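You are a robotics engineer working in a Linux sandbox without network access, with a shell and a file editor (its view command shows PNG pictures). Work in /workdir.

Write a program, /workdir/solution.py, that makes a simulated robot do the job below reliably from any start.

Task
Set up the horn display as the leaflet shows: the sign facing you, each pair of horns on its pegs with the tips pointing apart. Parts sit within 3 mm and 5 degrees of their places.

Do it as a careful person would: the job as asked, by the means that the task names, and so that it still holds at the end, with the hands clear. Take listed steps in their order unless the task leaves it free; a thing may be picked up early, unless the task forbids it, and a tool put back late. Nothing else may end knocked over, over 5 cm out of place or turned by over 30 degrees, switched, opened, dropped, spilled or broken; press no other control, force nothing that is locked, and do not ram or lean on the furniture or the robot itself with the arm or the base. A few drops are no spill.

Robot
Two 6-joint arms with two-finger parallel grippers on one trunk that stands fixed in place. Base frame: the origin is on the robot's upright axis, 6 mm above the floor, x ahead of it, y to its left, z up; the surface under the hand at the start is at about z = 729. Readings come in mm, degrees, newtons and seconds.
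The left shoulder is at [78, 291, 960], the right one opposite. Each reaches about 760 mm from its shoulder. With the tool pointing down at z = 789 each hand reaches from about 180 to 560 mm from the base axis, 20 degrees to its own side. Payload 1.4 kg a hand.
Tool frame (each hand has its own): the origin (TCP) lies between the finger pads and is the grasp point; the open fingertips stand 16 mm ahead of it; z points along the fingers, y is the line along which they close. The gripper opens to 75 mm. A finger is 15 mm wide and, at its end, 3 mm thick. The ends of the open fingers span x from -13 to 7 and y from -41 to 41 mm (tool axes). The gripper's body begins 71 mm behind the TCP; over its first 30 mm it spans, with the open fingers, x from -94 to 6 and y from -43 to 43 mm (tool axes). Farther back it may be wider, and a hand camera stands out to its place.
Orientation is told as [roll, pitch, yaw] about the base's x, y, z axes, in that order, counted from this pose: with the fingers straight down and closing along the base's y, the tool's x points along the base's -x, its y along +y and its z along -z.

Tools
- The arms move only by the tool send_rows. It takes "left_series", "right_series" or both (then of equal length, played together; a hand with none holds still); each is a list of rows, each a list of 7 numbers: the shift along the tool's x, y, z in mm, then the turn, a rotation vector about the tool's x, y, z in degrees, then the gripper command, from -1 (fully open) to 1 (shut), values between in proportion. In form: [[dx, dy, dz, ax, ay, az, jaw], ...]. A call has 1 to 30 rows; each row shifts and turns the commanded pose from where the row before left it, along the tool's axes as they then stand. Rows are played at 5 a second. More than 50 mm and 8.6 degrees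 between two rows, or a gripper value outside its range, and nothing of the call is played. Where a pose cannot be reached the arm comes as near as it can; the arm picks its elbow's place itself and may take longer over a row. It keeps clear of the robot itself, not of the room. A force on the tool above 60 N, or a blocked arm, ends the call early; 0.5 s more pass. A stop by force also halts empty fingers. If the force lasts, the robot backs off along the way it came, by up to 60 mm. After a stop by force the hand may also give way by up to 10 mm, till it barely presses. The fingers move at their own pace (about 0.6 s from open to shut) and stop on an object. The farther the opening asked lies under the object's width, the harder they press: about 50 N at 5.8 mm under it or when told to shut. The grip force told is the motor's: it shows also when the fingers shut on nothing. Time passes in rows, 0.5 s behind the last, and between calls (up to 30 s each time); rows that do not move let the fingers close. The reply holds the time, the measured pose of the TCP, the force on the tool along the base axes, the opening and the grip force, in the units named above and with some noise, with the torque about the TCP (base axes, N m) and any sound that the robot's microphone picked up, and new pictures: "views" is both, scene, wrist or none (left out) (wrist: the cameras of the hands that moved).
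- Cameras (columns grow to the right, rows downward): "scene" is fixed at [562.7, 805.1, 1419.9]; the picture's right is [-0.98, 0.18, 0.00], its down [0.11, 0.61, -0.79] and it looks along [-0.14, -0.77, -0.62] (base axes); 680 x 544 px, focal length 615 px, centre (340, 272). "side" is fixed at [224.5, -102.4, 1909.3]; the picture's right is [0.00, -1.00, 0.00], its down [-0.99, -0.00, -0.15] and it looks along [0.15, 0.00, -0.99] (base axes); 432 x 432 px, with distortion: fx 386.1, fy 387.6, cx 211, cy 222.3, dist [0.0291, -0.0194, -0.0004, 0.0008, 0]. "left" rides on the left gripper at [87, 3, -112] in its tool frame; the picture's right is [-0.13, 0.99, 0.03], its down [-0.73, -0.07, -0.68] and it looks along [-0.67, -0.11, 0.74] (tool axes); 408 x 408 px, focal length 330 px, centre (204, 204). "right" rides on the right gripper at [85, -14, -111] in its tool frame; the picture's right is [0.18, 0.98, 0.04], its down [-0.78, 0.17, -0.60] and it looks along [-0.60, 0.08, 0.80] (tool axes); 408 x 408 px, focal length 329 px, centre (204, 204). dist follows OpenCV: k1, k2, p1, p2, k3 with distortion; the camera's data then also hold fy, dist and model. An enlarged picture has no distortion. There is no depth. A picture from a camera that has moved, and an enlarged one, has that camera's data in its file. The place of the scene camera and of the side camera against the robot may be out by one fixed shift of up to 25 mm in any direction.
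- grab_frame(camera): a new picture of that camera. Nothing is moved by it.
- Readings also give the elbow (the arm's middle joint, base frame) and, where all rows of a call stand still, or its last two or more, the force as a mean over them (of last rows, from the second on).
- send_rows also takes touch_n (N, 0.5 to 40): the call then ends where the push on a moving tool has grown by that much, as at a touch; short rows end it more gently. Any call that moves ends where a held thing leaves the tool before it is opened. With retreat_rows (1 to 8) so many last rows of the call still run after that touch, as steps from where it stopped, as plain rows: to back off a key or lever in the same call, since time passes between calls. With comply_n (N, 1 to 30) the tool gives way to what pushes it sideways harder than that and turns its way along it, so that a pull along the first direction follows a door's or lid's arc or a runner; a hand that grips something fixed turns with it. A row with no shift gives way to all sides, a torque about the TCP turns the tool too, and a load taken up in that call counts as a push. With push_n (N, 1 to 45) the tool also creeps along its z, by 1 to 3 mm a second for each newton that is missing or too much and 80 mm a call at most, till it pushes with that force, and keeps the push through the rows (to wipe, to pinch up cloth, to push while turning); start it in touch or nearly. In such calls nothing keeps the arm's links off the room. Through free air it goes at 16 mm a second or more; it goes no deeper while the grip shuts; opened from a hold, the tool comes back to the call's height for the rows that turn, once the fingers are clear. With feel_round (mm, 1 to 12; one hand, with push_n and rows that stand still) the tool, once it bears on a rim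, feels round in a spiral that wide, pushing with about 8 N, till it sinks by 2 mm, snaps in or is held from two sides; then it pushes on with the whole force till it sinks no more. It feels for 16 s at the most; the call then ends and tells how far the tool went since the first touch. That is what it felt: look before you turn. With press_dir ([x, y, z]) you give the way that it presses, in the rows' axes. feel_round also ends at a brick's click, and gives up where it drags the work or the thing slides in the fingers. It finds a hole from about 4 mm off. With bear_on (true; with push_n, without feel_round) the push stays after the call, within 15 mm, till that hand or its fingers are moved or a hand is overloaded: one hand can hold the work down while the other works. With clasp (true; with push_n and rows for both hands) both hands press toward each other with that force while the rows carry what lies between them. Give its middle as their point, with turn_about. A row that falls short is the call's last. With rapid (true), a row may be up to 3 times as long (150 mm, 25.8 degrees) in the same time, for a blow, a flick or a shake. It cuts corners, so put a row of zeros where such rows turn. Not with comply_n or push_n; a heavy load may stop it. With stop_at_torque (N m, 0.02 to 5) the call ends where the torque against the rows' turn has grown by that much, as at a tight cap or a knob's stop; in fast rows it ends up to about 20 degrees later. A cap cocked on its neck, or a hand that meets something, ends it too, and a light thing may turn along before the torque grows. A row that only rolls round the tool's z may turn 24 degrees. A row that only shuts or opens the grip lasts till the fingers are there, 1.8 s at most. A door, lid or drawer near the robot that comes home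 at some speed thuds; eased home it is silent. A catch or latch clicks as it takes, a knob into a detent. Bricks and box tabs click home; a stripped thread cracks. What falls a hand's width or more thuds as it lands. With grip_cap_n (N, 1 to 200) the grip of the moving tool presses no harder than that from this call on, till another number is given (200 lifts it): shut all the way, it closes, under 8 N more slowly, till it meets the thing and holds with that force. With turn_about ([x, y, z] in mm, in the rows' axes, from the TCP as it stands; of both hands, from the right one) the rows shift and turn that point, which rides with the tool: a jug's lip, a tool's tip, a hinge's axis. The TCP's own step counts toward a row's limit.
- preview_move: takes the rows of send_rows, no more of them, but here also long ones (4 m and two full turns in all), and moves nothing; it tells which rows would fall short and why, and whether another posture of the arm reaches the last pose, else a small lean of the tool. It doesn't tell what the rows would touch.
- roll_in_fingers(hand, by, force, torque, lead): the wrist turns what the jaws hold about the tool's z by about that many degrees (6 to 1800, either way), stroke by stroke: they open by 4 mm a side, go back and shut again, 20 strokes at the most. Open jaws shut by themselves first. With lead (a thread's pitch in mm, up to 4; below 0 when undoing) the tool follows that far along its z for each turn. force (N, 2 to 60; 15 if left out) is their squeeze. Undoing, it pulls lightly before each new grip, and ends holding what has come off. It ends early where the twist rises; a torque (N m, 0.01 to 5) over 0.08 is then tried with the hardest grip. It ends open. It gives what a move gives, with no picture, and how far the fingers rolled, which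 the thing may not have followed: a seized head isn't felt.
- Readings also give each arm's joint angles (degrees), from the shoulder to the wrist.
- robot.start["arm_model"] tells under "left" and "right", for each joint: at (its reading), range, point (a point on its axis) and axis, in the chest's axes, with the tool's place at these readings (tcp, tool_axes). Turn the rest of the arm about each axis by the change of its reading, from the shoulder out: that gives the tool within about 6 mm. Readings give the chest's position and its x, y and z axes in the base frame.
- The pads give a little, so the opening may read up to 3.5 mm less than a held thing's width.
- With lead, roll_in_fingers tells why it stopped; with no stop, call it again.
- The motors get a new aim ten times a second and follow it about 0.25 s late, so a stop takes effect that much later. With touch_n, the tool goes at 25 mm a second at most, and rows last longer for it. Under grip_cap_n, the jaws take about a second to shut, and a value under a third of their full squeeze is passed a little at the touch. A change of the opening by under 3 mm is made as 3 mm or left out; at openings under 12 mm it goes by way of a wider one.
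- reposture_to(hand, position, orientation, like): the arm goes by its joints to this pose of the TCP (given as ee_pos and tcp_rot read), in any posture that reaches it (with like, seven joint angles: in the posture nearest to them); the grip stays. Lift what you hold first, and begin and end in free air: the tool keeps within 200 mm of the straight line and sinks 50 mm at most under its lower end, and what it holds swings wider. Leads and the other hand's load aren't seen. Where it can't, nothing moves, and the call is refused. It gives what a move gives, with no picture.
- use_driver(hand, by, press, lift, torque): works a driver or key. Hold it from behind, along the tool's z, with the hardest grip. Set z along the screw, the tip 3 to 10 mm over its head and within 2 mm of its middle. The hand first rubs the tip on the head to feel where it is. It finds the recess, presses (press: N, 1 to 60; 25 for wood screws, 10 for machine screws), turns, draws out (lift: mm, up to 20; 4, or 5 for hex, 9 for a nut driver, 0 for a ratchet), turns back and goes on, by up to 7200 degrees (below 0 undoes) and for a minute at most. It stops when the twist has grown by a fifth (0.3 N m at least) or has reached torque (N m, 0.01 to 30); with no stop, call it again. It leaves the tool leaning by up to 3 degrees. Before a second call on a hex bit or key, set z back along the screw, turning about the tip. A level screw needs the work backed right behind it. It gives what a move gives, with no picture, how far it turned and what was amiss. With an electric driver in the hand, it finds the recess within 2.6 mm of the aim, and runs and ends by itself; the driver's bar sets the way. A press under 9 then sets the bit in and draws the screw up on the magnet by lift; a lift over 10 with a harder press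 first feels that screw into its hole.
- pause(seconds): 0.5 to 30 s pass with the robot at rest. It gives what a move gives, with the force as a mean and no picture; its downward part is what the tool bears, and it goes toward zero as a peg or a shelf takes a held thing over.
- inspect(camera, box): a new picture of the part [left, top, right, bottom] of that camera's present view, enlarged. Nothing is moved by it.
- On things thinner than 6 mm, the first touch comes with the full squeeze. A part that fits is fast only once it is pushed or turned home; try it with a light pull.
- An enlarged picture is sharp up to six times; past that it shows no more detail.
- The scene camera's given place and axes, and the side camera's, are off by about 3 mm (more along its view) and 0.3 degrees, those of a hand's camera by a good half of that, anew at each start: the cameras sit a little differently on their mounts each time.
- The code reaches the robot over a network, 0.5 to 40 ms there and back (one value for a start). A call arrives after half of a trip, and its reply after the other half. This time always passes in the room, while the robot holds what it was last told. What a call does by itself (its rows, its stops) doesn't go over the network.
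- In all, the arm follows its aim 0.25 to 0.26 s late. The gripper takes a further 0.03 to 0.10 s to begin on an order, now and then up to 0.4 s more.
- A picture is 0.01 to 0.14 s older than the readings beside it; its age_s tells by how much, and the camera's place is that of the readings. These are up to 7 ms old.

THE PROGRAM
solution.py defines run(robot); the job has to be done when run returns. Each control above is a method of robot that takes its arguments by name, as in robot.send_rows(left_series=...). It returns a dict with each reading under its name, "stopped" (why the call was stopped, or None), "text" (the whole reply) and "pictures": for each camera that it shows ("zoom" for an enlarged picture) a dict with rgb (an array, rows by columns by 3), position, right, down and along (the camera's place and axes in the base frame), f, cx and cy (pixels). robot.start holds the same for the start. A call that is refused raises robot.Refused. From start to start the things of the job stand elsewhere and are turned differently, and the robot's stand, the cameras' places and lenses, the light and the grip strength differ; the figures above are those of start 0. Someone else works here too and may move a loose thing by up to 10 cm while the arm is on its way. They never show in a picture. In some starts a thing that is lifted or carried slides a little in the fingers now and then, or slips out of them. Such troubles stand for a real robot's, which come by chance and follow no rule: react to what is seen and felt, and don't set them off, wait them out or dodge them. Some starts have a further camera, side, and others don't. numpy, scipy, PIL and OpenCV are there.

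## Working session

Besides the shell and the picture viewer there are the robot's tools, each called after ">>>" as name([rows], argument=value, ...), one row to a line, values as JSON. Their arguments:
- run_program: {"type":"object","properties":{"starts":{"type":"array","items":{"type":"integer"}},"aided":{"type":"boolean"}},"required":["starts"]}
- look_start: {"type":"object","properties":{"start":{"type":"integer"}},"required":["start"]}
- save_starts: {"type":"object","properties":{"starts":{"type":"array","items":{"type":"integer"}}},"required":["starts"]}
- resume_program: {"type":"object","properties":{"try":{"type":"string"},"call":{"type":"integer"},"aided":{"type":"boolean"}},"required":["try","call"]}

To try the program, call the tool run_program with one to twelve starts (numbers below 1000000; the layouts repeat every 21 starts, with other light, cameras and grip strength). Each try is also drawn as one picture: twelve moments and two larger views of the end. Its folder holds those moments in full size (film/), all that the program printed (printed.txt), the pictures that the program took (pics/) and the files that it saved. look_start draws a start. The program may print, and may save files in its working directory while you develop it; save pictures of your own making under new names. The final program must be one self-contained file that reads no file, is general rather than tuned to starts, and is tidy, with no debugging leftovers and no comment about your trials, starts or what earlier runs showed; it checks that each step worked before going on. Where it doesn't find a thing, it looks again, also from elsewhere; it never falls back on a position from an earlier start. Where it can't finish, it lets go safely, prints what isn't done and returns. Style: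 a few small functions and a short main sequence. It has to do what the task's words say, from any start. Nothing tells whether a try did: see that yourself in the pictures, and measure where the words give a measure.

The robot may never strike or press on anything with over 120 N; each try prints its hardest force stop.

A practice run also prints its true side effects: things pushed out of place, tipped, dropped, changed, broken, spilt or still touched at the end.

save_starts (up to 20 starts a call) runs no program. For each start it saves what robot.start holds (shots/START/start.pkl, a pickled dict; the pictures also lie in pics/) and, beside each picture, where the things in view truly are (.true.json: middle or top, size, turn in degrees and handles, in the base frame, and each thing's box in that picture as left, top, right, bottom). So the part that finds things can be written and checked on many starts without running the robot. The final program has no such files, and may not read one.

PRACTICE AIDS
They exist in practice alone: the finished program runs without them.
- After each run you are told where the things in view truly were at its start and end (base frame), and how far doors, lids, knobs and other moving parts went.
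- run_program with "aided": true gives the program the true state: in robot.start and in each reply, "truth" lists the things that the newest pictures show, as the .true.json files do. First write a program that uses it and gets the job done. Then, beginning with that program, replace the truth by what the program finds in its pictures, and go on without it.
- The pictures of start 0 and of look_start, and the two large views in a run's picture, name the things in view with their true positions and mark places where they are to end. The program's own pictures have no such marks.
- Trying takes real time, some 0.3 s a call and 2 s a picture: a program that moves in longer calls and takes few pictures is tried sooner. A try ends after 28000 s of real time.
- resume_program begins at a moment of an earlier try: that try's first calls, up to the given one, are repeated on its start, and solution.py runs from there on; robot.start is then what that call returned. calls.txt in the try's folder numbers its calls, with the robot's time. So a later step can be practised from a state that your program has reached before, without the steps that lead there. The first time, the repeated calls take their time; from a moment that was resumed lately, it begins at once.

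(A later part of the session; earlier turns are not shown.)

```bash
cd /workdir && cat src/calib.py src/survey.py
```

```text
# ---------------------------------------------------------------- calibrating on the base
def best_fit(views, shape, guesses, sigma, scene=()):
    """The best of some guessed poses after fitting, with the share of its edges that were met."""
    trials = [Frame(T, shape) for T in guesses]
    marks = [fit(views, [trial], {trial: sigma}, scene)[0] for trial in trials]
    shares = [share * count / (count + 10) for share, count in marks]
    return (trials[np.argmax(shares)].T, max(shares)) if trials else (None, 0.0)


def find_base(cell):
    """The base's rough pose, from the fixed cameras or else from the hands'."""
    shape, bench = base_shape(), pose((500, 0, 760))
    tiles, stances = tiling(bench, (-160, 160), (-340, 340), 8), spun(np.eye(4), range(-28, 29, 4))
    spots = [None] * len(cell.cameras) + [(0, y, 0) for y in (100, -100, 250, -250, 0, 0)]
    found = []
    for source, spot in zip(list(cell.cameras) + cell.arms * 3, spots):
        if spot is None or face(cell, source, apply(bench, [spot]), 480):
            views = [cell.view(source, None if spot else tiles.reshape(-1, 3))]
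            found.append(best_fit(views, shape, search(views, shape, stances, tiles, spread=9), (8, 8, 20, 1, 1, 2)))
            if found[-1][1] > 0.55:
                break
            if spot:
                rest(cell, source)
    T, share = max(found, key=lambda pair: pair[1])
    if share < 0.3:
        raise Trouble("the base was not found")
    cell.base = Frame(pose(T[:3, 3], rot(Z * heading(T))), shape, kind="base")
    cell.things, cell.mounted = [cell.base], [cell.base]


def apparent_base(cell, view):
    """Where the base seems to be to a camera whose own pose is only roughly known."""
    base = cell.base
    stances, tiles = spun(pose(R=base.T[:3, :3]), range(-9, 10, 3)), tiling(base.T, (-60, 60), (-60, 60), 5)
    guesses = [base.T] + search([view], base.shape, stances, tiles, spread=8, most=3)
    return best_fit([view], base.shape, guesses, (6, 6, 12, 3, 3, 2), cell.things[1:])[0]


class Sighting:
    """A hand camera's view with the arm's readings, and the directions in which it saw landmarks."""

    def __init__(self, cell, arm):
        self.view, self.arm = cell.view(arm), arm
        self.sensed, self.posture, self.marks = arm.sensed, arm.posture, {}

    def measure(self, cell, thing, guess):
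        seen, view = Frame(guess, thing.shape), self.view
        others = [other for other in cell.things if other is not thing]
        share, count = fit([view], [seen], {seen: loose(3, 0.5)}, others, 12)[0]
        points = thing.shape.outline(apply(inv(seen.T), view.eye))[:, :3]
        self.marks.pop(thing, None)
        if share > 0.42 and count > 0.3 * len(points):
            points = points[view.sees(apply(seen.T, points), others)]
            points = points[np.linspace(0, len(points) - 1, 12).astype(int)]
            self.marks[thing] = points / cell.scale, unit(apply(inv(view.camera.world) @ seen.T, points))


def adjust(cell, sightings):
    """Find the arms' flaws, the things' poses and the kit's scale that best explain the sightings."""
    poses = np.array([thing.T for thing in cell.things])
    data = [[np.array(column) for column in zip(*[(s.sensed, s.posture, cell.things.index(thing), *marks)
                                                  for s in sightings if s.arm is arm for thing, marks in s.marks.items()])]
            for arm in cell.arms]

    def unpack(x):
        moves = x[49:].reshape(-1, 4)
        moved = pose(poses[:, :3, 3] + 50 * moves[:, :3], rot(10 * moves[:, 3:] * Z) @ poses[:, :3, :3])
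        return x[:48].reshape(2, 4, 6) * FLAW_SIZES, 1 + 0.04 * x[48], moved

    def misses(x):
        (flaws, scale, moved), found = unpack(x), [x]
        for arm, own, columns in zip(cell.arms, flaws, data):
            if columns:
                sensed, postures, which, landmarks, rays = columns
                seen = apply(inv(arm.corrected(sensed, postures, own) @ arm.mount) @ moved[which], landmarks * scale)
                miss = (seen - rays * norm(seen)[..., None]).reshape(len(seen), -1) / 1.2
                found.append((miss / (1 + norm(miss)[:, None] ** 2 / 9) ** 0.35).ravel())
        return np.concatenate(found)

    known = np.r_[np.ravel([arm.flaws / np.maximum(FLAW_SIZES, 1e-9) for arm in cell.arms]), (cell.scale - 1) / 0.04]
    flaws, cell.scale, moved = unpack(optimize.least_squares(misses, np.r_[known, np.zeros(4 * len(poses))], max_nfev=12, ftol=1e-3).x)
    for thing, T in zip(cell.things, moved):
        thing.T, thing.shape = T, cell.shape(thing.kind)
    for arm, own in zip(cell.arms, flaws):
        arm.flaws = own
        arm.sense(arm.sensed)
    for s in sightings:
        s.view.camera.parent.T = s.arm.corrected(s.sensed, s.posture, s.arm.flaws)


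def refine(cell, sightings):
    """Measure every known thing anew in every sighting, and adjust to that."""
    for sighting, thing in itertools.product(sightings, cell.things):
        sighting.measure(cell, thing, thing.T)
    adjust(cell, sightings)


def calibrate_mount(arm, pictures):
    """Where the hand's camera truly sits, from the edges of the open fingers."""
    camera = Frame(arm.told_mount)
    fit([View(picture, camera) for picture in pictures], [Frame(np.eye(4), hand_shape(FULL_OPEN))],
        {camera: (2, 2, 3, 0.2, 0.2, 0.2)})
    arm.mount = camera.T


def calibrate_fixed_camera(cell, name):
    """Where a fixed camera truly is among the known things; it is given up if they can't be made out."""
    views = [cell.view(name, thing.corners) for thing in cell.things[:6]]
    pivot = Frame(cell.base.T)
    camera = Frame(inv(apparent_base(cell, cell.view(name, cell.base.middle + 250 * SPHERE))) @ cell.cameras[name], parent=pivot)
    for view in views:
        view.camera = camera
    for sigma in (loose(4, 1), loose(1.5, 0.3)):
        marks = fit(views, cell.things, {pivot: sigma}, cell.things, 12)
    cell.cameras[name] = camera.world
    if marks.prod(1).sum() < 0.3 * marks[:, 1].sum() + 20:
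        del cell.cameras[name]


def calibrate(cell):
    """Look at the base from many sides with each hand, and learn from that how the arms err."""
    sightings = []
    for arm in cell.arms:
        arm.set_jaw(FULL_OPEN)
        calibrate_mount(arm, [cell.robot.grab_frame(camera=arm.hand)["pictures"][arm.hand]])
        rest(cell, arm)
    find_base(cell)
    for arm in cell.arms:
        rest(cell, cell.other(arm))
        own = []
        for _ in range(12):
            points = apply(cell.base.T, cell.base.shape.edges[::8, :3] * [1, 1, 0] + Z)
            if sum(bool(s.marks) for s in own) < 8 and face(cell, arm, points, 340, [s.view for s in own]):
                own.append(Sighting(cell, arm))
                own[-1].measure(cell, cell.base, apparent_base(cell, own[-1].view))
                if len(own) % 3 == 0:
                    adjust(cell, sightings + own)
        if sum(bool(s.marks) for s in own) < 4:
            raise Trouble(f"the {arm.hand} hand's camera could not make out the base")
        sightings += own
    adjust(cell, sightings)
    refine(cell, sightings)
    return sightings

# ---------------------------------------------------------------- finding the parts
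KIT = {"shelf": 2, "sign": 1, "side": 2, "horn": 12}
HORN_BALANCE = np.array([2.0, 0, 19.0])


def resting(shape, turns, gap=0.0):
    """Poses with these turns in which the shape's middle is over the origin and its lowest point at gap."""
    T = pose(R=turns)
    return pose(-apply(T, [shape.middle])[:, 0] * [1, 1, 0] + np.outer(gap - apply(T, shape.corners)[..., 2].min(1), Z)) @ T


def lying(horn):
    """How a horn's shape lies, rolled by each eighth of a turn."""
    rolls = [resting(horn, rot(np.outer(range(60, 125), Y)) @ rot(Z * roll)) for roll in range(0, 360, 45)]
    return np.array([poses[apply(poses, [HORN_BALANCE])[:, 0, 2].argmin()] for poses in rolls])


def stances_of(kind, shape):
    """The ways in which a part may stand or lie: for each, its poses and how far it may differ from them."""
    upright, level, tipped = np.eye(3)[None], (2, 2, 2, 0.2, 0.2, 2), (2, 2, 4, 5, 5, 12)
    if kind == "horn":
        return [(spun(np.eye(4), range(0, 360, 15)), (1.5, 1.5, 1.5, 0.2, 0.2, 6)), (spun(lying(shape), range(0, 360, 15)), tipped)]
    return [(spun(resting(shape, upright, 8.0 * (kind == "shelf")), np.linspace(0, 360 if kind == "side" else 180, 60, False)), level)]


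def nearest_views(cell, views, thing, most=6):
    """The views that show the thing best."""
    points = carried(thing.world, thing.shape.balls)[::3, :3]
    merits = [view.sees(points, cell.others(thing)).mean() * min(view.f / norm(view.eye - thing.middle), 1.3) for view in views]
    return [views[i] for i in np.argsort(merits)[::-1][:most] if merits[i] > 0.1]


def agreement(views, thing, scene):
    """The share of the thing's edges that the views show, each allowed to err a little."""
    marks = np.zeros((len(views), 2))
    for mark, view in zip(marks, views):
        seen = Frame(thing.world, thing.shape)
        mark[:] = fit([view], [seen], {seen: loose(1, 0.3)}, [other for other in scene if other is not thing], 4)[0]
    return marks.prod(1).sum() / (marks[:, 1].sum() + 15)


def fit_in_views(cell, views, thing, sigma, scene):
    """Fit the thing to the views that show it best; returns the share of its edges met in them."""
    views = nearest_views(cell, views, thing)
    fit(views, [thing], {thing: sigma}, scene, 12, 1.0)
    return agreement(views, thing, scene)


def upright(thing):
    return thing.world[2, 2] > 0.9


def overlaps(thing, others):
    return clearance(carried(thing.world, thing.shape.balls), others) < -2.5


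def candidates(cell, views, kind, tiles, wanted, variants=1):
    """Parts of a kind that the views show apart from the known things, the surest first, with their marks."""
    shape, found, chosen = cell.shape(kind), [], []
    for stances, sigma in stances_of(kind, shape):
        sure = [thing for mark, thing in chosen if mark > 0.55]
        if len(sure) >= wanted:
            break
        most = 5 * (wanted - len(sure)) + 5
        for T in search(views, shape, stances, cell.grounded(tiles), cell.things + sure, 5, most, variants):
            thing = Frame(T, shape, kind=kind)
            if not overlaps(thing, sure):
                found.append((fit_in_views(cell, views, thing, sigma, cell.things + sure), thing))
                sure += [thing] * int(found[-1][0] > 0.55 and variants == 1)
        chosen = []
        for mark, thing in sorted(found, key=lambda pair: -pair[0]):
            if not overlaps(thing, cell.things + [other for _, other in chosen]):
                chosen.append((mark, thing))
    return chosen


def find_leaflet(cell, views):
    """The leaflet, which leans back behind the base."""
    shape, foot = leaflet_shape(), cell.base.T @ pose((145, 0, -26))
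    stances = spun(pose(R=foot[:3, :3] @ rot(-60 * Y)), range(-24, 25, 2))
    guesses = search(views, shape, stances, tiling(foot, (-70, 110), (-200, 200), 5), spread=7, most=3)
    return Frame(best_fit(views, shape, guesses, (4, 4, 2, 1, 1, 1), cell.things)[0], shape, kind="leaflet")


def stand_under(thing, level):
    """Room for the low holders or battens on which a board is delivered."""
    height, margin = {"shelf": (7, (4, 0)), "sign": (12, (9, -40)), "side": (14, (-22, 8))}[thing.kind]
    x, y = (span(0, size) for size in np.ptp(thing.shape.corners, axis=0)[:2] + 2 * np.array(margin))
    return Frame(thing.T, Shape([box(x, y, level - thing.T[2, 3] + np.array([0, height]))]))


def sweep(cell, earlier=()):
    """Sightings of the whole bench, each half by its own hand."""
    sightings = []
    for arm, side in zip(cell.arms[::-1], (-1, 1)):
        for x, y in ((-140, 120), (50, 170), (90, 310), (-130, 300), (-100, 440), (100, 450)):
            points = apply(cell.base.T, (x, side * y, 1) + box((-60, 0, 60), (-70, 0, 70), [0]))
            for _ in range(2):
                if face(cell, arm, points, 360, [s.view for s in [*earlier, *sightings[-1:]]]):
                    sightings.append(Sighting(cell, arm))
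        rest(cell, arm)
    return sightings


def close_views(cell, points, distance, count=2, facing=Z, margin=0.0):
    """Enlarged views of the points from several sides, by the nearer hand."""
    arm, views = cell.nearer_arm(points.mean(0)), []
    rest(cell, cell.other(arm))
    while len(views) < count and face(cell, arm, points, distance, views, facing):
        views.append(cell.view(arm, np.vstack([points, points.mean(0) + margin * SPHERE])))
    return views


def examine(cell, kind, point, reach):
    """The likeliest part of a kind within reach of a point, and its mark, from a close look."""
    extent = reach + cell.shape(kind).radius
    views = close_views(cell, point + box((-extent, 0, extent), (-extent, 0, extent), [0]), 130 + 1.6 * extent, 3)
    found = candidates(cell, views, kind, tiling(pose(point), (-reach, reach), (-reach, reach), 3), 1, 4) if views else []
    return found[0] if found else (0.0, None)


def find_parts(cell, sightings, kind):
    """Add all parts of a kind to the known things; doubtful ones get a closer look."""
    tiles = tiling(cell.base.T, (-240, 260), (-550, 550), 4) if kind == "horn" else tiling(cell.base.T, (-240, 130), (-400, 400), 6)
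    missing = KIT[kind] - sum(thing.kind == kind for thing in cell.things)
    for _ in range(3):
        for mark, thing in candidates(cell, [s.view for s in sightings], kind, tiles, missing)[:missing + 3]:
            if mark < 0.45 or kind == "horn" and (mark < 0.55 or not upright(thing)):
                mark, thing = examine(cell, kind, thing.middle, 20)
            if mark > 0.43:
                cell.things.append(thing)
                missing -= 1
            if not missing:
                return
        sightings += sweep(cell, sightings)
    print(f"Not found: {missing} of the {kind} parts.")


def find_again(cell, kind):
    """Forget the loose parts of a kind, and search the whole bench for them."""
    cell.things = [thing for thing in cell.things if thing.kind != kind or thing in cell.mounted]
    sightings = sweep(cell)
    find_parts(cell, sightings, kind)
    colour_horns(cell, [s.view for s in sightings])


def look_for(cell, thing, reach):
    """Find a loose thing anew near where it was, or else forget it."""
    cell.things.remove(thing)
    for distance in sorted({reach, 110}):
        mark, found = examine(cell, thing.kind, cell.grounded(thing.middle), distance)
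        log('look_for', distance, mark, found and offset(thing.T, found.T))
        if mark > 0.43:
            thing.T = found.T
            cell.things.append(thing)
            return


def follow_base(cell):
    """If the base has been pushed, let all that stands on its mat go along."""
    base = cell.base
    views = [cell.view(source, base.middle + 220 * SPHERE) for source in [*cell.cameras, *cell.arms]]
    views = nearest_views(cell, views, base)
    T, share = best_fit(views, base.shape, [apparent_base(cell, view) for view in views], (4, 4, 2, 0.3, 0.3, 2), cell.things[1:])
    log('follow_base', share, T is not None and offset(base.T, T), agreement(views, base, cell.things))
    if share > 0.4 and agreement(views, Frame(T, base.shape), cell.things[1:]) > agreement(views, base, cell.things) + 0.15:
        move = pose([*T[:2, 3], base.T[2, 3]], rot(Z * heading(T))) @ inv(base.T)
        for thing in cell.things + cell.unknown:
            if cell.grounded(thing.middle)[2] > cell.mat.world[2, 3] - 1:
                thing.T = move @ thing.T


def turn_lettering(cell, views, sign):
    """Turn the sign's frame so that the face with the lettering looks along its -x."""
    lettered = []
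    for side in (-1, 1):
        points = apply(sign.T, box([side * SIGN_THICK], np.linspace(-100, 100, 60), np.linspace(28, 50, 8)) * cell.scale)
        contrasts = []
        for view in views:
            seen = points[view.sees(points, cell.things, sign)]
            if len(seen) > 150 and side * unit(view.eye - sign.middle) @ sign.T[:3, 0] > 0.25:
                dark, light = np.percentile(view.sample(view.project(seen))[:, 0], (30, 93)) + 10
                contrasts.append(light / dark)
        lettered.append(np.median(contrasts or [1.5]))
    if lettered[1] > lettered[0]:
        sign.T = sign.T @ turn(Z * 180)


COLOURS = {"black": (0.22, 0.22, 0.23), "red": (0.65, 0.2, 0.2), "gold": (0.95, 0.72, 0.25),
           "green": (0.3, 0.55, 0.3), "white": (0.95, 0.95, 0.93), "blue": (0.25, 0.38, 0.75)}


def tint(cell, views, thing, points, grey_points):
    """The colour at the points against that at some neutral points, as logarithms."""
    found = []
    for view in views:
        groups = [group[view.sees(group, cell.others(thing))] for group in (points, grey_points)]
        if min(map(len, groups)) > 2:
            own, grey = (np.log(np.median(view.sample(view.project(group)), 0) + 6.0) for group in groups)
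            found.append(own - grey)
    return np.median(found or [np.zeros(3)], 0)


def name_colours(tints, names):
    """Names for the tints, with each of the names used once at most."""
    misses = (np.reshape(tints, (-1, 1, 3)) - np.log([COLOURS[name] for name in names])) @ CONTRAST
    return [names[j] for j in optimize.linear_sum_assignment(norm(misses) ** 2)[1]]


def colour_horns(cell, views):
    """Give the horns that have no colour yet those that are left."""
    horns, tints, names = [], [], 2 * list(COLOURS)
    for horn in (thing for thing in cell.things if thing.kind == "horn"):
        if horn.colour:
            names.remove(horn.colour)
        else:
            around = cell.grounded(circle(horn.middle, 55, 40)[:, :3]) + Z
            tints.append(tint(cell, nearest_views(cell, views, horn), horn, apply(horn.T, horn.shape.rings[5:20, :3]), around))
            horns.append(horn)
    for horn, colour in zip(horns, name_colours(tints, names)):
        horn.colour = colour


def read_leaflet(cell, views, leaflet):
    """The colours of the six pairs in the leaflet's plan: front row first, left before right."""
    plan = Frame(leaflet.T @ pose(PLAN_AT + Z), plan_shape())
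    views = views + close_views(cell, plan.middle + 1.4 * (plan.corners - plan.middle) + 5 * Z, 280, 2, plan.T[:3, 2])
    views = nearest_views(cell, views, plan)
    if fit_in_views(cell, views, plan, loose(3, 1), cell.others(leaflet)) < 0.45:
        raise Trouble("the leaflet's plan could not be read")
    paper = apply(plan.T, box([49], np.linspace(-60, 60, 30), [0]))
    pairs = [box(span(x, 8), [y + d for y in pair for d in (-4, 4)], [0]) * PLAN_SCALE for x in ROW_X for pair in (PEG_Y[:2], PEG_Y[2:])]
    return name_colours([tint(cell, views, leaflet, apply(plan.T, points), paper) for points in pairs], list(COLOURS))


def note_bare_spots(cell, views):
    """Remember the spots on the bench that some view shows to be plain and bare."""
    spots = cell.grounded(apply(cell.base.T, box(range(-215, 100, 15), range(-480, 481, 15), [0])))
    patches = spots[:, None] + np.vstack([circle(Z, radius, 20)[:, :3] for radius in (8, 16, 24)])
    bare = np.zeros(len(spots), bool)
    for view in views:
        near = np.flatnonzero(~bare & view.sees(spots + Z, cell.things))
        shades = np.log(view.sample(view.project(patches[near])) + 10.0) @ CONTRAST
        bare[near] = (np.ptp(shades, axis=1) < (0.3, 0.12, 0.16)).all(1) if len(near) else False
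    level = np.ptp(cell.grounded(patches)[..., 2], axis=1) == 0
    cell.bare_spots = np.unique(np.vstack([cell.bare_spots, spots[bare & level]]), axis=0)


def furnish(cell):
    """Add the mat, the bench and the bounds of the work round the base."""
    bounds = [box((-900, 900), y, (-300, 900)) for y in ((-900, -630), (700, 900))]
    bench = box((-900, 600), (-700, 700), (-300, -(MAT_DEPTH + MAT_THICK) * cell.scale))
    cell.mat = Frame(pose(np.array([-58, 0, -MAT_DEPTH]) * cell.scale), mat_shape().scaled(cell.scale), cell.base)
    cell.fixtures += [Frame(np.eye(4), Shape(bounds + [bench]), cell.base), cell.mat]


def survey(cell):
    """Calibrate, find every part and read the leaflet; returns the colours of the six pairs."""
    sightings = calibrate(cell)
    furnish(cell)
    sightings += sweep(cell)
    for kind in ("shelf", "sign", "side"):
        find_parts(cell, sightings, kind)
    refine(cell, sightings)
    refine(cell, sightings)
    views = [s.view for s in sightings]
    fit(views, [cell.mat], {cell.mat: (6, 6, 0.3, 0, 0, 0.5)}, cell.things)
    leaflet = find_leaflet(cell, views)
    cell.things.append(leaflet)
    cell.unknown = [Frame(cell.base.T, Shape([box((-260, 600), (-700, 700), (-90, 55))]))]
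    find_parts(cell, sightings, "horn")
    cell.unknown = [stand_under(thing, cell.mat.world[2, 3]) for thing in cell.things if thing.kind in ("shelf", "sign", "side")]
    for name in list(cell.cameras):
        calibrate_fixed_camera(cell, name)
    for sign in (thing for thing in cell.things if thing.kind == "sign"):
        turn_lettering(cell, views, sign)
    colour_horns(cell, [s.view for s in sightings])
    note_bare_spots(cell, views)
    for arm in cell.arms:
        arm.rest_toward(cell.base.middle)
    return read_leaflet(cell, views, leaflet)
```

```bash
cd /workdir && cat dev.py t6.py p6.sh sub.py lg.sh rr.py; ls runs | tail -30; ls tmp | head -80; df -h . | tail -1
```

```text
import os
os.environ['OPENBLAS_NUM_THREADS']='1'
import pickle,json,glob,time,sys
for _f in 'head geom kin shapes vision hand arm cell calib survey plan watch act main'.split():
    if os.path.exists(f'/workdir/src/{_f}.py'): exec(compile(open(f'/workdir/src/{_f}.py').read(),f'/workdir/src/{_f}.py','exec'))
exec(open('/workdir/explib.py').read())
from mont import mont
from truth import truth,start
cv2.setNumThreads(1)
def load(n): return pickle.load(open(glob.glob(f'/workdir/runs/{n}/log.pkl')[0],'rb'))
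def bgr(p): return np.ascontiguousarray(p['rgb'][...,::-1])
def draw(v,things,scene=(),k=1,g=1):
    im=cv2.resize((255*(v.rgb[...,::-1]/255)**g).astype('u1'),None,fx=k,fy=k,interpolation=cv2.INTER_CUBIC)
    for t in things:
        W=t.world;P=apply(W,t.shape.outline(apply(inv(W),v.eye))[:,:3]);P=P[v.sees(P,scene if t in scene else [t,*scene],t)]
        for u in (v.project(P)+.5)*k-.5: cv2.circle(im,tuple(np.round(u*16).astype(int)),16,(255,255,0),-1,cv2.LINE_AA,4)
    return im
class End(BaseException): pass
def calls(run):
    f=open(f'/workdir/runs/{run}/rec.pkl','rb');yield pickle.load(f)
    while True:
        try: yield pickle.load(f)
        except Exception: return
class Replay:
    replay=True
    class Refused(Exception): pass
    def __init__(s,run,upto=1e9): s.it=calls(run);s.start=s.last=next(s.it);s.n=0;s.upto=upto;s.truth=s.start.get('truth')
    def __getattr__(s,name):
        if name[0]=='_': raise AttributeError(name)
        def call(**k):
            c=next(s.it,None)
            if c is None or s.n>=s.upto: raise End()
            if c[0]!=name: print('DIVERGED',s.n,name,c[0]);raise End()
            r=c[2]
            if isinstance(r,str): raise s.Refused(r)
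            s.n+=1
            for p in r['pictures'].values(): p['rgb']=cv2.imdecode(p['rgb'],1)
            if 'time_s' in r: s.last=r
            if r.get('truth'): s.truth=r['truth']
            return r
        return call
def replay(run,upto=1e9,patch='',quiet=False):
    """runs that try's own solution.py on its record; returns its globals"""
    G={};exec(compile(open(f'/workdir/runs/{run}/solution.py').read(),f'/workdir/runs/{run}/solution.py','exec'),G);G['_lf']=open(os.devnull,'w') if quiet else sys.stdout;G['draw']=draw;G['End']=End;G['dump_state']=lambda *a,**k:0;exec(patch,G)
    try: G['run'](Replay(run,upto))
    except End: pass
    except G['Trouble'] as e: print('Trouble',e)
    return G
class Fake:
    """kinematic stand-in for the robot"""
    class Refused(Exception): pass
    def __init__(s,i): s.start=start(i);s.r=dict(s.start);s.T={h:rd(s.r,h) for h in SHOULDER};s.rows=0
    def send_rows(s,**k):
        for h in SHOULDER:
            for row in k.get(h+'_series',[]):
                assert norm(np.array(row[:3]))<=50 and norm(np.array(row[3:6]))<=8.6,row
                s.T[h]=s.T[h]@step(np.array(row[:6]));s.r[h+'_grip_width']=(1-row[6])*37.5;s.rows+=1
            q=solve_arm(h,s.T[h])[0];g=1 if h=='left' else -1
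            s.r[h+'_ee_pos']=s.T[h][:3,3];s.r[h+'_tcp_rot']=Rotation.from_matrix(s.T[h][:3,:3]@DOWN).as_euler('xyz',degrees=True);s.r[h+'_joint angles']=[-g*q[0],q[1],0,q[2]+90,q[3]+90,g*q[4]+90,g*q[5]]
        s.rows+=3;return s.r
    def inspect(s,camera,box): return {'pictures':{'zoom':s.start['pictures'][camera]}}
def true_base(T):
    sg=[t for t in T if 'sign' in t['name']][0];s=sg['size'][0]/288;R=rot(Z*(sg['yaw']-90));return pose(sg['centre']-Z*36*s+R@[120*s,0,19.5*s],R),s
def true_things(T):
    s=[t for t in T if 'sign' in t['name']][0]['size'][0]/288;out=[]
    for t in T:
        k=[k for k in ('side','shelf','sign','horn') if k in t['name']][0];R=rot(Z*(t['yaw']+90))
        f=Frame(pose(t['centre']-R@{'side':Z*65,'shelf':Z*0.9,'sign':Z*36,'horn':np.array([3.9,0,32.6])}[k]*s,R),kit_shape(k,s),kind=k);f.tilt=t['tilt'];f.colour=t['name'].split()[0];out.append(f)
    return out
def compare(things,T):
    tr=true_things(T);A=np.array([t.middle for t in tr]);B=np.array([t.middle for t in things]);M=np.eye(4)
    for lim in (40,10,5):
        D=norm(apply(M,A)[:,None]-B);j=D.argmin(1);ok=D.min(1)<lim;a,b=A[ok],B[j[ok]];R=Rotation.align_vectors(b-b.mean(0),a-a.mean(0))[0].as_matrix();M=pose(b.mean(0)-R@a.mean(0),R)
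    D=norm(apply(M,A)[:,None]-B);return D.min(1),[things[j] for j in D.argmin(1)],tr,M
# offline planner test on the true layouts
from dev import *
def fake_cell(i):
    r=Fake(i);c=Cell(r);T=truth(i);B,c.scale=true_base(T);s=c.scale
    c.base=Frame(B,c.shape('base'),kind='base');c.things=[c.base]+true_things(T)
    furnish(c);c.mounted=[c.base]
    c.things.append(Frame(B@pose((140,0,-26),rot(-Y*60)),leaflet_shape(),kind='leaflet'))
    c.unknown=[stand_under(t,c.mat.world[2,3]) for t in c.things if t.kind in('shelf','sign','side')]
    for t in c.things:
        if t.kind=='horn' and t.tilt>20:
            L=lying(t.shape);t.T=pose(c.grounded(t.middle[None])[0],rot(Z*c.random.uniform(0,360)))@L[abs(np.degrees(np.arccos(L[:,2,2]))-t.tilt).argmin()]
    sp=c.grounded(apply(B, box(range(-215, 100, 15), range(-480, 481, 15), [0])));pa=sp[:,None]+circle(Z,24,20)[:,:3]
    c.bare_spots=sp[(np.ptp(c.grounded(pa)[...,2],axis=1)==0)&(clearance(np.insert(sp,3,20,1)[:,None],c.unknown)>0)]
    return c
if __name__=='__main__':
  for i in map(int,sys.argv[1:]):
    c=fake_cell(i);t0=time.time();out=[]
    for a in c.arms: a.rest_toward(c.base.middle);rest(c,a)
    for P in places(c,['white','blue','gold','green','black','red'])[:int(os.environ.get('N',99))]:
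        P=P._replace(poses=c.base.T@P.poses);opts=[t for t in c.things if t.kind==P.kind and t not in c.mounted and (P.kind!='horn' or t.colour==P.colour)]
        if not opts: continue
        m,t=min(((plan(c,t,P.poses),t) for t in opts),key=lambda x:x[0].cost);o=P.kind[:3]*(P.kind!='horn')+'_'*int(t.T[2,2]<.9)
        for k in range(5):
            if m.cost==np.inf: o+='FAIL%s'%t.middle[:2].round();break
            o+='%s%s%.0f'%(m.arm.hand[0].upper(),m.how[0].replace('m',''),m.cost);t.parent=None;t.T=m.target;m.arm.held=None
            if m.how=='mount':
                if t.kind=='sign' or P.name=='upper shelf':
                    g=m.grip;T=m.target@g.tilt@g.pose;q,st=solve_arm(m.arm.hand,pose(Z*42)@T)
                    o+='(y%.0f p%.0f t%.0f st%.0f q5 %.0f)'%((g.pose@[0,0,4,1])[1],np.degrees(np.arccos(-g.pose[2,2])),-rotvec(g.tilt)[1],st,q[4])
                if t.kind=='shelf' and m.grip.width<20: o+='f'
                break
            if m.how=='hand over':
                b=c.other(m.arm);b.held=t;b.opening=m.next_grip.width;t.parent=b.tool;t.T=inv(m.next_grip.pose)
            m=plan(c,t,P.poses)
        for a in c.arms: a.held=None
        t.parent=None;t.T=P.poses[0];c.mounted.append(t);out.append(o)
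    print(i,' '.join(out),'t%.0f'%(time.time()-t0),flush=True)
(python t6.py 0 1 2 3 4 5 6 7 8 9 10 > tmp/p1.txt 2>&1 & python t6.py 11 12 13 14 15 16 17 18 19 20 > tmp/p2.txt 2>&1; wait); cat tmp/p1.txt tmp/p2.txt
def sub(f,a,b):
    s=open(f'/workdir/src/{f}.py').read();assert s.count(a)==1,(f,s.count(a),a[:60]);open(f'/workdir/src/{f}.py','w').write(s.replace(a,b))
def subdef(f,name,new):
    """replace a top-level def"""
    import re
    s=open(f'/workdir/src/{f}.py').read();m=re.search(r'^def %s\(.*?(?=\n\n\n|\Z)'%name,s,re.S|re.M);assert m,name
    open(f'/workdir/src/{f}.py','w').write((s[:m.start()]+new.strip('\n')+s[m.end():] if new else s[:m.start()]+s[m.end()+3:]).rstrip('\n')+'\n')
# lg.sh RUN FROM TO [exclude-regex]
awk -v a=$2 -v b=$3 '{n=substr($1,2)+0} n>=a&&n<=b' runs/$1/log.txt | grep -v -E "${4:-NOTHING}" | sed -E 's/\.0\b//g; s/\. /  /g; s/\.\]/]/g; s/, /,/g; s/\[ +/[/g; s/ +/ /g; s/\b0\././g' | cut -c1-150
# rr.py RUN FROM TO [name]: readings and truth per call
from dev import *
np.set_printoptions(precision=1,suppress=True,linewidth=160)
run,a,b=sys.argv[1],int(sys.argv[2]),int(sys.argv[3]);it=calls(run);next(it)
n0=int(open(f'runs/{run}/log.txt').read().split(']')[0][1:])-1 if os.environ.get('RES') else 0
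for n,(name,k,r) in enumerate(it,n0+1):
    if n>b: break
    if n<a or name!='send_rows': continue
    h='left' if 'left_series' in k else 'right';p=np.array(r[h+'_ee_pos'])
    L=[t for t in r.get('truth') or [] if len(sys.argv)>4 and sys.argv[4] in t['name']];t=L and min(L,key=lambda t:norm(t['centre']-p))
    print(n,h[0],'t%.1f'%r['time_s'],len(k[h+'_series']),p,'g',r[h+'_grip_width'],r[h+'_grasp_force'],np.array(r[h+'_ft_force']),(np.array(t['centre'])-p,t['yaw'],t['tilt']) if t else '',(r['stopped'] or '')[:60])
009_start13
009_start14
009_start16
009_start18
009_start6
009_start7
010_start0
010_start1
010_start2
010_start3
011_start2
012_start2
013_start2
014_start2
015_start2
016_start14
016_start2
016_start5
016_start7
017_start1
018_start2
018_start7
019_start2
020_start14
020_start2
020_start5
020_start7
021_start14
021_start2
021_start7
006_start10.pkl
006_start10_th.pkl
006_start3.pkl
006_start3_th.pkl
006_start4.pkl
006_start4_th.pkl
a.py
b.py
c.py
c1.txt
c2.txt
cal2.pkl
cases_021_start14.pkl
cases_021_start2.pkl
cases_021_start7.pkl
dbg
m.jpg
m.png
m2.jpg
moves.pkl
o1
p1.txt
p2.txt
raw.pkl
raw2.pkl
rec.pkl
sc0.jpg
sc12.jpg
sc18.jpg
sc6.jpg
v1a.png
v1b.png
v2a.png
v2b.png
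v3a.png
v3b.png
v4a.png
v4b.png
v9.png
views_016_start2.pkl
views_016_start7.pkl
w0.pkl
w12.pkl
w13.pkl
w14.pkl
w16.pkl
w18.pkl
w6.pkl
w7.pkl
/dev/vda        252G  5.4G   76G   7% /
```

View /workdir/start0/pics/000_scene.png

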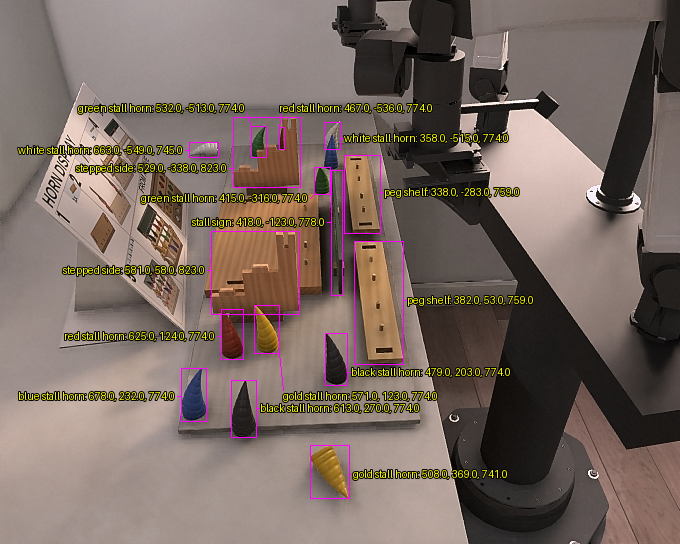

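```bash
cd /workdir && ls runs/021_start14 | head -50; grep -E "#####|==|PLUNGED|TROUBLE|AUDIT" runs/021_start14/log.txt | cut -c1-170 | head -120
```

```text
calls.txt
dbg
end.pkl
film
film.png
log.txt
pics
printed.txt
rec.pkl
solution.py
state1065.pkl
state1146.pkl
state1229.pkl
state125.pkl
state1278.pkl
state1413.pkl
state1460.pkl
state1600.pkl
state1664.pkl
state1692.pkl
state1693.pkl
state1737.pkl
state218.pkl
state502.pkl
state590.pkl
state661.pkl
state856.pkl
state916.pkl
state965.pkl
state966.pkl
[125] ##### left side 229.1
[125] == hand over 4.43 right side  [57.7 -0.  89.3] [-9.5  0.  -3.1] [0. 0. 0.]
[175] == mount 0.19 left side  [-2.3 -0.1 65.5] [ 6.7  0.1 -7.4] [0. 0. 0.]
[199]   PLUNGED 0 [ 4.  -0.7 14.4  3.9 -0.5 15.8] rim 14.92 push [ 4.9 -0.5  4.7] drift [ 1.  -0.3] F[-1.1, 0.5, 0.5] g8.4/33 lag[ 1.6 -0.2  0.8]
[210]   PLUNGED 1 [-0.3  0.4 10.  -0.3  0.6 10.3] rim 14.92 push [ 1.1 -0.7  0.3] drift [ 1.  -0.3] F[0.3, -0.4, 0.0] g8.4/33 lag[-1.3 -0.2 -2.4]
[217]   AUDIT 0.7 [ 0.3  0.5 -0.1  0.2 -0.1  0.3]
[218] ##### right side 320.1
[218] == hand over 5.02 left side  [ 57.8  -0.  112.7] [-9.8  0.  -2.1] [0. 0. 0.]
[268] == mount 0.21 right side  [-3.1 -0.4 66.4] [ 6.7  0.  -7.4] [0. 0. 0.]
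[288]   PLUNGED 0 [ 5.9 -0.2 13.7  5.9 -0.1 15.4] rim 14.92 push [4.9 0.1 2.7] drift [1.  0.3] F[1.2, 0.1, -0.5] g8.7/35 lag[1.2 0.4 0.8]
[300]   PLUNGED 1 [ 5.4  2.  18.9  5.4  2.3 20.5] rim 14.92 push [5.2 2.1 7.7] drift [0.9 0.3] F[-1.8, -0.4, 6.0] g8.7/35 lag[3.8 1.2 8. ]
[312] TROUBLE something is in the way of the right hand
[320] == mount 1.17 right side  [-2.6 -0.3 66.2] [ 6.8  0.1 -7.4] [0. 0. 0.]
[340]   PLUNGED 0 [ 5.4 -0.5 11.9  5.4 -0.9 13.5] rim 14.92 push [4.6 2.2 2.2] drift [1.  0.3] F[0.6, 0.4, -0.4] g8.7/34 lag[1.1 2.6 1.6]
[352]   PLUNGED 1 [ 2.4  1.2 17.5  2.4  1.7 18.4] rim 14.92 push [3.8 1.6 6.7] drift [1.  0.3] F[-2.1, -1.0, 9.2] g8.7/34 lag[4.4 1.9 8.9]
[368]   PLUNGED 2 [-4.1  0.4 19.3 -4.2  0.4 17.6] rim 14.92 push [ 4.7 -0.4  6. ] drift [1.  0.3] F[-0.9, -1.8, 10.4] g8.7/34 lag[11.2  3.1 14. ]
[380]   PLUNGED 3 [-2.5  0.4 14.6 -2.7  0.4 10.3] rim 14.92 push [7.  1.2 5.4] drift [1.  0.3] F[-0.5, -0.7, 9.0] g8.7/34 lag[13.   3.4 15.9]
[391] TROUBLE something is in the way of the right hand
[399] == hand over 5.8 right side  [ 2.4  0.1 69.6] [ 7.9 -0.  -6.2] [0. 0. 0.]
[427] == hand over 3.43 left side  [50.3 -0.2 30.6] [-9.9 -0.  -1.1] [0. 0. 0.]
[456] == mount 1.28 right side  [-2.9  0.1 66.5] [ 5.   0.  -8.7] [0. 0. 0.]
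[481]   PLUNGED 0 [ 6.7  0.3 14.2  6.7  0.3 16.2] rim 14.92 push [5.6 0.8 5.1] drift [1.  0.3] F[-0.3, -0.3, 2.6] g8.4/40 lag[1.4 1.4 2.8]
[493]   PLUNGED 1 [-0.4  0.  11.  -0.4 -0.2 11.5] rim 14.92 push [0.9 0.3 0.7] drift [1.  0.3] F[-3.1, -0.8, -0.7] g8.4/40 lag[-2.3  1.5 -0.2]
[501]   AUDIT 0.61 [-0.2 -0.2  0.1 -0.1  0.  -0. ]
[502] ##### lower shelf 578.2
[502] == mount 1.7 left shelf  [-0.  36.9  4.8] [ 0.  -6.4 -7.7] [0. 0. 0.]
[565]   PLUNGED 0 [ 0.5  0.6  8.  -0.6  0.6  7.1] rim 9.53 push [ 0.6 -0.6  3.5] drift [ 0.4 -0.5] F[-1.4, 0.2, -0.8] g51.2/32 lag[0.5 0.7 0.6]
[579]   PLUNGED 1 [-0.2  0.7  3.1  0.3  0.7  3.4] rim 9.53 push [ 0.6  0.2 -0.6] drift [ 0.4 -0.5] F[0.0, 0.2, -0.7] g51.2/31 lag[0.4 1.5 0. ]
[589]   AUDIT 0.75 [-0.2  0.7  0.1  0.1 -0.  -0. ]
[590] ##### upper shelf 642.8
[590] == mount 7.05 left shelf  [-0.  36.9  4.8] [ 0.  -6.4 -7.7] [ 0. -8.  0.]
[649]   PLUNGED 0 [ 0.3 -0.4  4.1 -0.5 -0.5  4.2] rim 9.53 push [ 0.9 -1.6  1.9] drift [ 0.4 -0.4] F[1.8, 0.8, -0.8] g50.7/30 lag[1.2 0.7 0.4]
[660]   AUDIT 0.68 [ 0.3 -0.2 -0.  -0.   0.   0. ]
[661] ##### sign 693.5
[661] == hand over 6.82 right sign  [  0.  -12.4  51.7] [  0.   0. -10.] [0. 0. 0.]
[722] == mount 1.51 left sign  [ 0.1 90.1 57.5] [ 0.  -9.9 -1.1] [ 0. -6.  0.]
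[737] TROUBLE the sign is not where it should be
[745] == mount 2.65 left sign  [ 0.  91.4 59. ] [  0.  -10.   -0.7] [ 0. -6.  0.]
[780]   PLUNGED 0 [ 1.7  1.  25.1 -0.1  1.  26.4] rim 33.36 push [-0.3  0.  -0.6] drift [-0.  -0.2] F[-1.6, -0.1, 0.4] g5.3/55 lag[ 0.4  0.5 -1.3]
[801]   PLUNGED 0 [ 0.5 -0.1 21.7  0.  -0.1 21.1] rim 23.72 push [-0.  -0.7  1.8] drift [-0.  -0.2] F[-1.4, 0.4, -0.3] g5.3/54 lag[ 1.2 -0.3 -1. ]
[821]   PLUNGED 1 [-0.2 -0.3 22.7  1.8 -0.3 23.5] rim 23.72 push [-0.  -0.7  5.1] drift [-0.  -0.2] F[-1.8, -0.3, 0.1] g5.3/56 lag[ 1.1 -1.   2.6]
[842]   PLUNGED 2 [ 0.4 -0.3 18.8  0.2 -0.3 19.4] rim 23.72 push [-0.7  0.1  1.9] drift [-0.  -0.2] F[0.8, 0.1, -1.0] g5.3/55 lag[ 1.  -0.3 -1.1]
[855]   AUDIT 0.76 [ 0.1 -0.3 -0.1 -0.1  0.2  0.1]
[856] ##### left black horn 831.9
[856] == mount 4.47 left horn black [ 0.9  5.5 30. ] [ 1.7 -7.9 -5.9] [0. 0. 0.]
[883]   PLUNGED 0 [-0.6  0.9  3.9 -0.6  0.9  3.9] rim 11.4 push [-0.   0.1 -2.6] drift [ 0.6 -0.2] F[0.7, -0.6, -0.9] g28.8/17 lag[-0.3 -1.8 -1.9]
[894]   AUDIT 0.59 [ 0.6  0.1  0.8 -0.   0.  -3. ]
[894] == mount -1.48 left horn black [-0.8  7.6 28.3] [ 2.  -8.  -5.7] [0. 0. 0.]
[915]   AUDIT 0.6 [ 0.7  0.2  1.  -0.  -0.   1. ]
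[916] ##### right gold horn 906.1
[916] == mount 2.9 right horn gold [-2.6 -4.6 22.8] [ 4.8  6.5 -5.9] [0. 0. 0.]
[953]   PLUNGED 0 [-0.   0.2  6.6 -0.   0.2  6.6] rim 11.4 push [-0.8  0.1  0.6] drift [0.6 0.1] F[-0.7, -0.5, -1.0] g29.7/16 lag[-2.3  3.3  0.3]
[964]   AUDIT 0.62 [ 0.5 -0.6  1.3 -0.  -0.   0.9]
[965] ##### right black horn 963.5
[966] ##### left gold horn 966.1
[966] == set down 4.89 right horn gold [ 5.2  2.6 23.3] [-6.4 -3.7 -6.7] [0. 0. 0.]
[1005] == mount 2.73 left horn gold [ 4.9  3.8 22.8] [-6.  -5.4 -5.9] [0. 0. 0.]
[1038]   PLUNGED 0 [ 4.8 -1.7 12.6  4.8 -1.7 12.6] rim 11.4 push [ 4.9 -3.3  5.8] drift [ 0.5 -0.3] F[0.3, 0.7, 1.1] g30.0/17 lag[ 4.4 -3.6  4.8]
[1052]   PLUNGED 1 [-0.8 -0.2  8.7 -0.8 -0.2  8.7] rim 11.4 push [ 0.3 -0.8  2. ] drift [ 0.5 -0.3] F[-0.8, 0.1, -0.4] g30.0/16 lag[ 0.5 -1.  -0.2]
[1064]   AUDIT 0.56 [-0.5  0.2  1.2 -0.   0.  -0.7]
[1065] ##### left red horn 1084.1
[1065] == mount 3.02 left horn red [ 5.2  2.6 23.3] [-6.4 -3.7 -6.7] [0. 0. 0.]
[1104]   PLUNGED 0 [ 4.4 -1.1 12.7  4.4 -1.1 12.7] rim 11.4 push [ 4.5 -2.7  5.6] drift [ 0.7 -0.4] F[0.0, 0.4, 1.8] g29.7/16 lag[ 3.1 -2.6  4.3]
[1118]   PLUNGED 1 [ 4.9 -2.3 12.8  4.9 -2.3 12.8] rim 11.4 push [ 5.2 -3.   5.7] drift [ 0.7 -0.4] F[-0.8, -0.1, 1.7] g29.7/16 lag[ 3.7 -3.6  4.6]
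[1135]   PLUNGED 2 [-0.4 -0.1  5.1 -0.4 -0.1  5.1] rim 11.4 push [ 0.8  0.3 -1.1] drift [ 0.8 -0.4] F[1.4, -0.1, -0.3] g29.7/17 lag[ 0.3 -0.9 -0.9]
[1145]   AUDIT 0.57 [ 0.2  0.2  0.8 -0.   0.   0.2]
[1146] ##### right green horn 1174.3
[1146] == mount 2.03 right horn green [-2.3 -4.2 23.3] [ 4.4  6.  -6.7] [0. 0. 0.]
[1178]   PLUNGED 0 [ 2.8 -1.3 12.5  2.8 -1.3 12.5] rim 11.4 push [ 3.9 -0.7  5.7] drift [0.7 0.1] F[-0.8, -0.3, 2.8] g30.0/16 lag[2.6 1.6 4.7]
[1191]   PLUNGED 1 [ 2.1  1.4 12.4  2.1  1.4 12.4] rim 11.4 push [ 3.9 -0.5  5.2] drift [0.7 0.1] F[-1.3, -1.4, 1.4] g30.0/17 lag[2.3 1.6 4.2]
[1202]   PLUNGED 2 [ 3.1 -0.7 12.4  3.1 -0.7 12.4] rim 11.4 push [ 4.1 -0.3  5.5] drift [0.7 0.1] F[0.0, -0.2, 4.1] g30.0/16 lag[2.6 1.8 3.6]
[1219]   PLUNGED 3 [-0.4  0.2  5.3 -0.4  0.2  5.3] rim 11.4 push [ 0.3  1.  -1. ] drift [0.7 0.2] F[-0.1, -0.5, -0.5] g30.0/17 lag[-0.8  2.3 -1.8]
[1228]   AUDIT 0.67 [ 0.1 -0.2  1.  -0.  -0.   1.6]
[1229] ##### right red horn 1269.0
[1229] == mount 3.03 left horn red [-1.  -4.2 30.6] [ 4.4  6.  -6.7] [0. 0. 0.]
[1266]   PLUNGED 0 [-0.5  0.6  6.3 -0.5  0.6  6.3] rim 11.4 push [0.7 0.2 1.4] drift [ 0.8 -0.4] F[0.2, 0.5, -1.2] g28.0/16 lag[ 2.3  0.2 -0. ]
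[1277]   AUDIT 0.63 [-0.1 -0.4  0.8  0.   0.   0.7]
[1278] ##### left green horn 1321.2
[1278] == set down 5.03 right horn green [ 5.9  0.5 23.3] [-7.4 -0.8 -6.7] [0. 0. 0.]
[1297] TROUBLE the right arm was stopped (stopped in row 1 (right hand): the held thing left the tool; the commanded pose is now the measured one)
[1305] == set down 4.03 right horn green [ 4.1  0.4 22.8] [-7.2 -0.7 -6.9] [0. 0. 0.]
[1307] TROUBLE the horn is not where it should be
[1315] == set down 5.55 right horn green [ 0.6  1.6 18.6] [-7.2 -0.2 -7. ] [ 0.1 -3.   0. ]
[1317] TROUBLE the horn is not where it should be
[1325] == set down 5.88 right horn green [ 0.2  2.  18.6] [-7.  -0.4 -7.1] [ 0.2 -3.   0. ]
[1327] TROUBLE the horn is not where it should be
[1335] == set down 5.87 right horn green [ 0.1  2.  18. ] [-6.9 -0.5 -7.2] [ 0.4 -6.   0. ]
[1337] TROUBLE the horn is not where it should be
[1345] == set down 6.3 right horn green [-0.5  2.1 17.5] [-6.8 -0.5 -7.3] [ 0.4 -6.   0. ]
[1347] TROUBLE the horn is not where it should be
[1355] == set down 7.01 right horn green [-0.9  2.  17.6] [-6.5 -0.5 -7.6] [ 0.4 -6.   0. ]
[1356] TROUBLE the right arm was stopped (stopped in row 5 (right hand): the held thing left the tool; the commanded pose is now the measured one)
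[1370] == mount 2.46 right horn green [-1.6  5.2 22.8] [ 3.3 -7.4 -5.9] [0. 0. 0.]
[1401]   PLUNGED 0 [-0.9  0.3  6.1 -0.9  0.3  6.1] rim 11.4 push [-0.1  0.3 -0.3] drift [0.7 0.4] F[-0.7, -1.0, -1.7] g30.2/16 lag[-0.2 -0.2 -1.2]
[1412]   AUDIT 0.58 [-0.5  0.2  0.8  0.   0.  -2.4]
[1413] ##### left white horn 1453.0
[1413] == mount 1.92 left horn white [-2.3  4.2 23.3] [ 4.4 -6.  -6.7] [0. 0. 0.]
[1447]   PLUNGED 0 [ 0.4 -0.2  6.7  0.4 -0.2  6.7] rim 11.4 push [ 1.6 -0.7  0.8] drift [ 0.8 -0.1] F[0.6, -0.1, -1.0] g29.7/17 lag[ 3.8 -1.5  0.6]
[1459]   AUDIT 0.75 [0.  0.  1.4 0.  0.  0.6]
[1460] ##### right blue horn 1511.9
[1460] == mount 4.27 left horn blue [ 0.4 -0.4 39.9] [ 5.8  0.6 -8.1] [0. 0. 0.]
[1478] TROUBLE the right arm was stopped (stopped in row 1 (left hand): the held thing left the tool; the commanded pose is now the measured one)
[1493] == set down 9.96 right horn blue [ 5.8  0.6 17.6] [-8.  -0.8 -5.9] [  1.9 -17.9   0. ]
[1507] TROUBLE the horn is not where it should be
[1515] == set down 6.11 right horn blue [ 2.9  1.8 17. ] [-7.4 -0.9 -6.6] [  1.4 -11.9   0. ]
[1535] == mount 2.0 right horn blue [ 4.9 -3.8 22.8] [-6.   5.4 -5.9] [0. 0. 0.]
[1568]   PLUNGED 0 [-0.2  0.3  8.5 -0.2  0.3  8.5] rim 11.4 push [1.2 0.9 2.3] drift [0.9 0.4] F[0.6, 1.6, -1.0] g29.7/16 lag[0.6 0.8 0. ]
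[1579]   AUDIT 0.67 [ 0.1  0.2  1.3 -0.  -0.  -3.6]
[1579] == mount -0.51 right horn blue [ 3.8 -3.9 23.9] [-6.4  4.8 -6. ] [0. 0. 0.]
[1599]   AUDIT 0.67 [-0.2 -0.1  1.1 -0.   0.  -0.9]
[1600] ##### right white horn 1678.3
[1600] == mount 3.35 right horn white [ 4.1 -3.5 18.2] [-5.5  5.  -6.7] [0. 0. 0.]
[1632]   PLUNGED 0 [0.5 0.8 7.2 0.5 0.8 7.2] rim 11.4 push [2.  1.6 1.1] drift [0.7 0.6] F[1.1, 0.1, -0.1] g30.5/17 lag[1.5 1.7 0.8]
[1643]   AUDIT 0.72 [ 0.1 -0.4  0.9 -0.   0.  -2.8]
[1643] == mount 1.97 right horn white [ 4.9 -3.8 22.8] [-6.   5.4 -5.9] [0. 0. 0.]
[1663]   AUDIT 0.68 [-0.5 -0.2  0.5 -0.   0.   1.1]
[1664] ##### left blue horn 1755.3
[1692] ##### right black horn 1789.1
[1693] ##### right blue horn 1791.5
[1693] == mount 2.2 right horn blue [ 4.9 -3.8 22.8] [-6.   5.4 -5.9] [0. 0. 0.]
```

>>> save_starts(starts=[24,25,26,27,28,29,30,31,32,33,34,35,36,37,38,39,40,41,42,43])

```text
shots/24: start.pkl, pics/000_scene.true.json, pics/000_right.true.json, pics/000_left.true.json, pics/000_side.true.json
shots/25: start.pkl, pics/000_scene.true.json, pics/000_right.true.json, pics/000_left.true.json, pics/000_side.true.json
shots/26: start.pkl, pics/000_scene.true.json, pics/000_right.true.json, pics/000_left.true.json, pics/000_side.true.json
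shots/27: start.pkl, pics/000_scene.true.json, pics/000_right.true.json, pics/000_left.true.json, pics/000_side.true.json
shots/28: start.pkl, pics/000_scene.true.json, pics/000_right.true.json, pics/000_left.true.json, pics/000_side.true.json
shots/29: start.pkl, pics/000_scene.true.json, pics/000_right.true.json, pics/000_left.true.json, pics/000_side.true.json
shots/30: start.pkl, pics/000_scene.true.json, pics/000_right.true.json, pics/000_left.true.json, pics/000_side.true.json
shots/31: start.pkl, pics/000_scene.true.json, pics/000_right.true.json, pics/000_left.true.json, pics/000_side.true.json
shots/32: start.pkl, pics/000_scene.true.json, pics/000_right.true.json, pics/000_left.true.json, pics/000_side.true.json
shots/33: start.pkl, pics/000_scene.true.json, pics/000_right.true.json, pics/000_left.true.json, pics/000_side.true.json
shots/34: start.pkl, pics/000_scene.true.json, pics/000_right.true.json, pics/000_left.true.json, pics/000_side.true.json
shots/35: start.pkl, pics/000_scene.true.json, pics/000_right.true.json, pics/000_left.true.json, pics/000_side.true.json
shots/36: start.pkl, pics/000_scene.true.json, pics/000_right.true.json, pics/000_left.true.json, pics/000_side.true.json
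shots/37: start.pkl, pics/000_scene.true.json, pics/000_right.true.json, pics/000_left.true.json, pics/000_side.true.json
shots/38: start.pkl, pics/000_scene.true.json, pics/000_right.true.json, pics/000_left.true.json, pics/000_side.true.json
shots/39: start.pkl, pics/000_scene.true.json, pics/000_right.true.json, pics/000_left.true.json, pics/000_side.true.json
shots/40: start.pkl, pics/000_scene.true.json, pics/000_right.true.json, pics/000_left.true.json, pics/000_side.true.json
shots/41: start.pkl, pics/000_scene.true.json, pics/000_right.true.json, pics/000_left.true.json, pics/000_side.true.json
shots/42: start.pkl, pics/000_scene.true.json, pics/000_right.true.json, pics/000_left.true.json, pics/000_side.true.json
shots/43: start.pkl, pics/000_scene.true.json, pics/000_right.true.json, pics/000_left.true.json, pics/000_side.true.json
```

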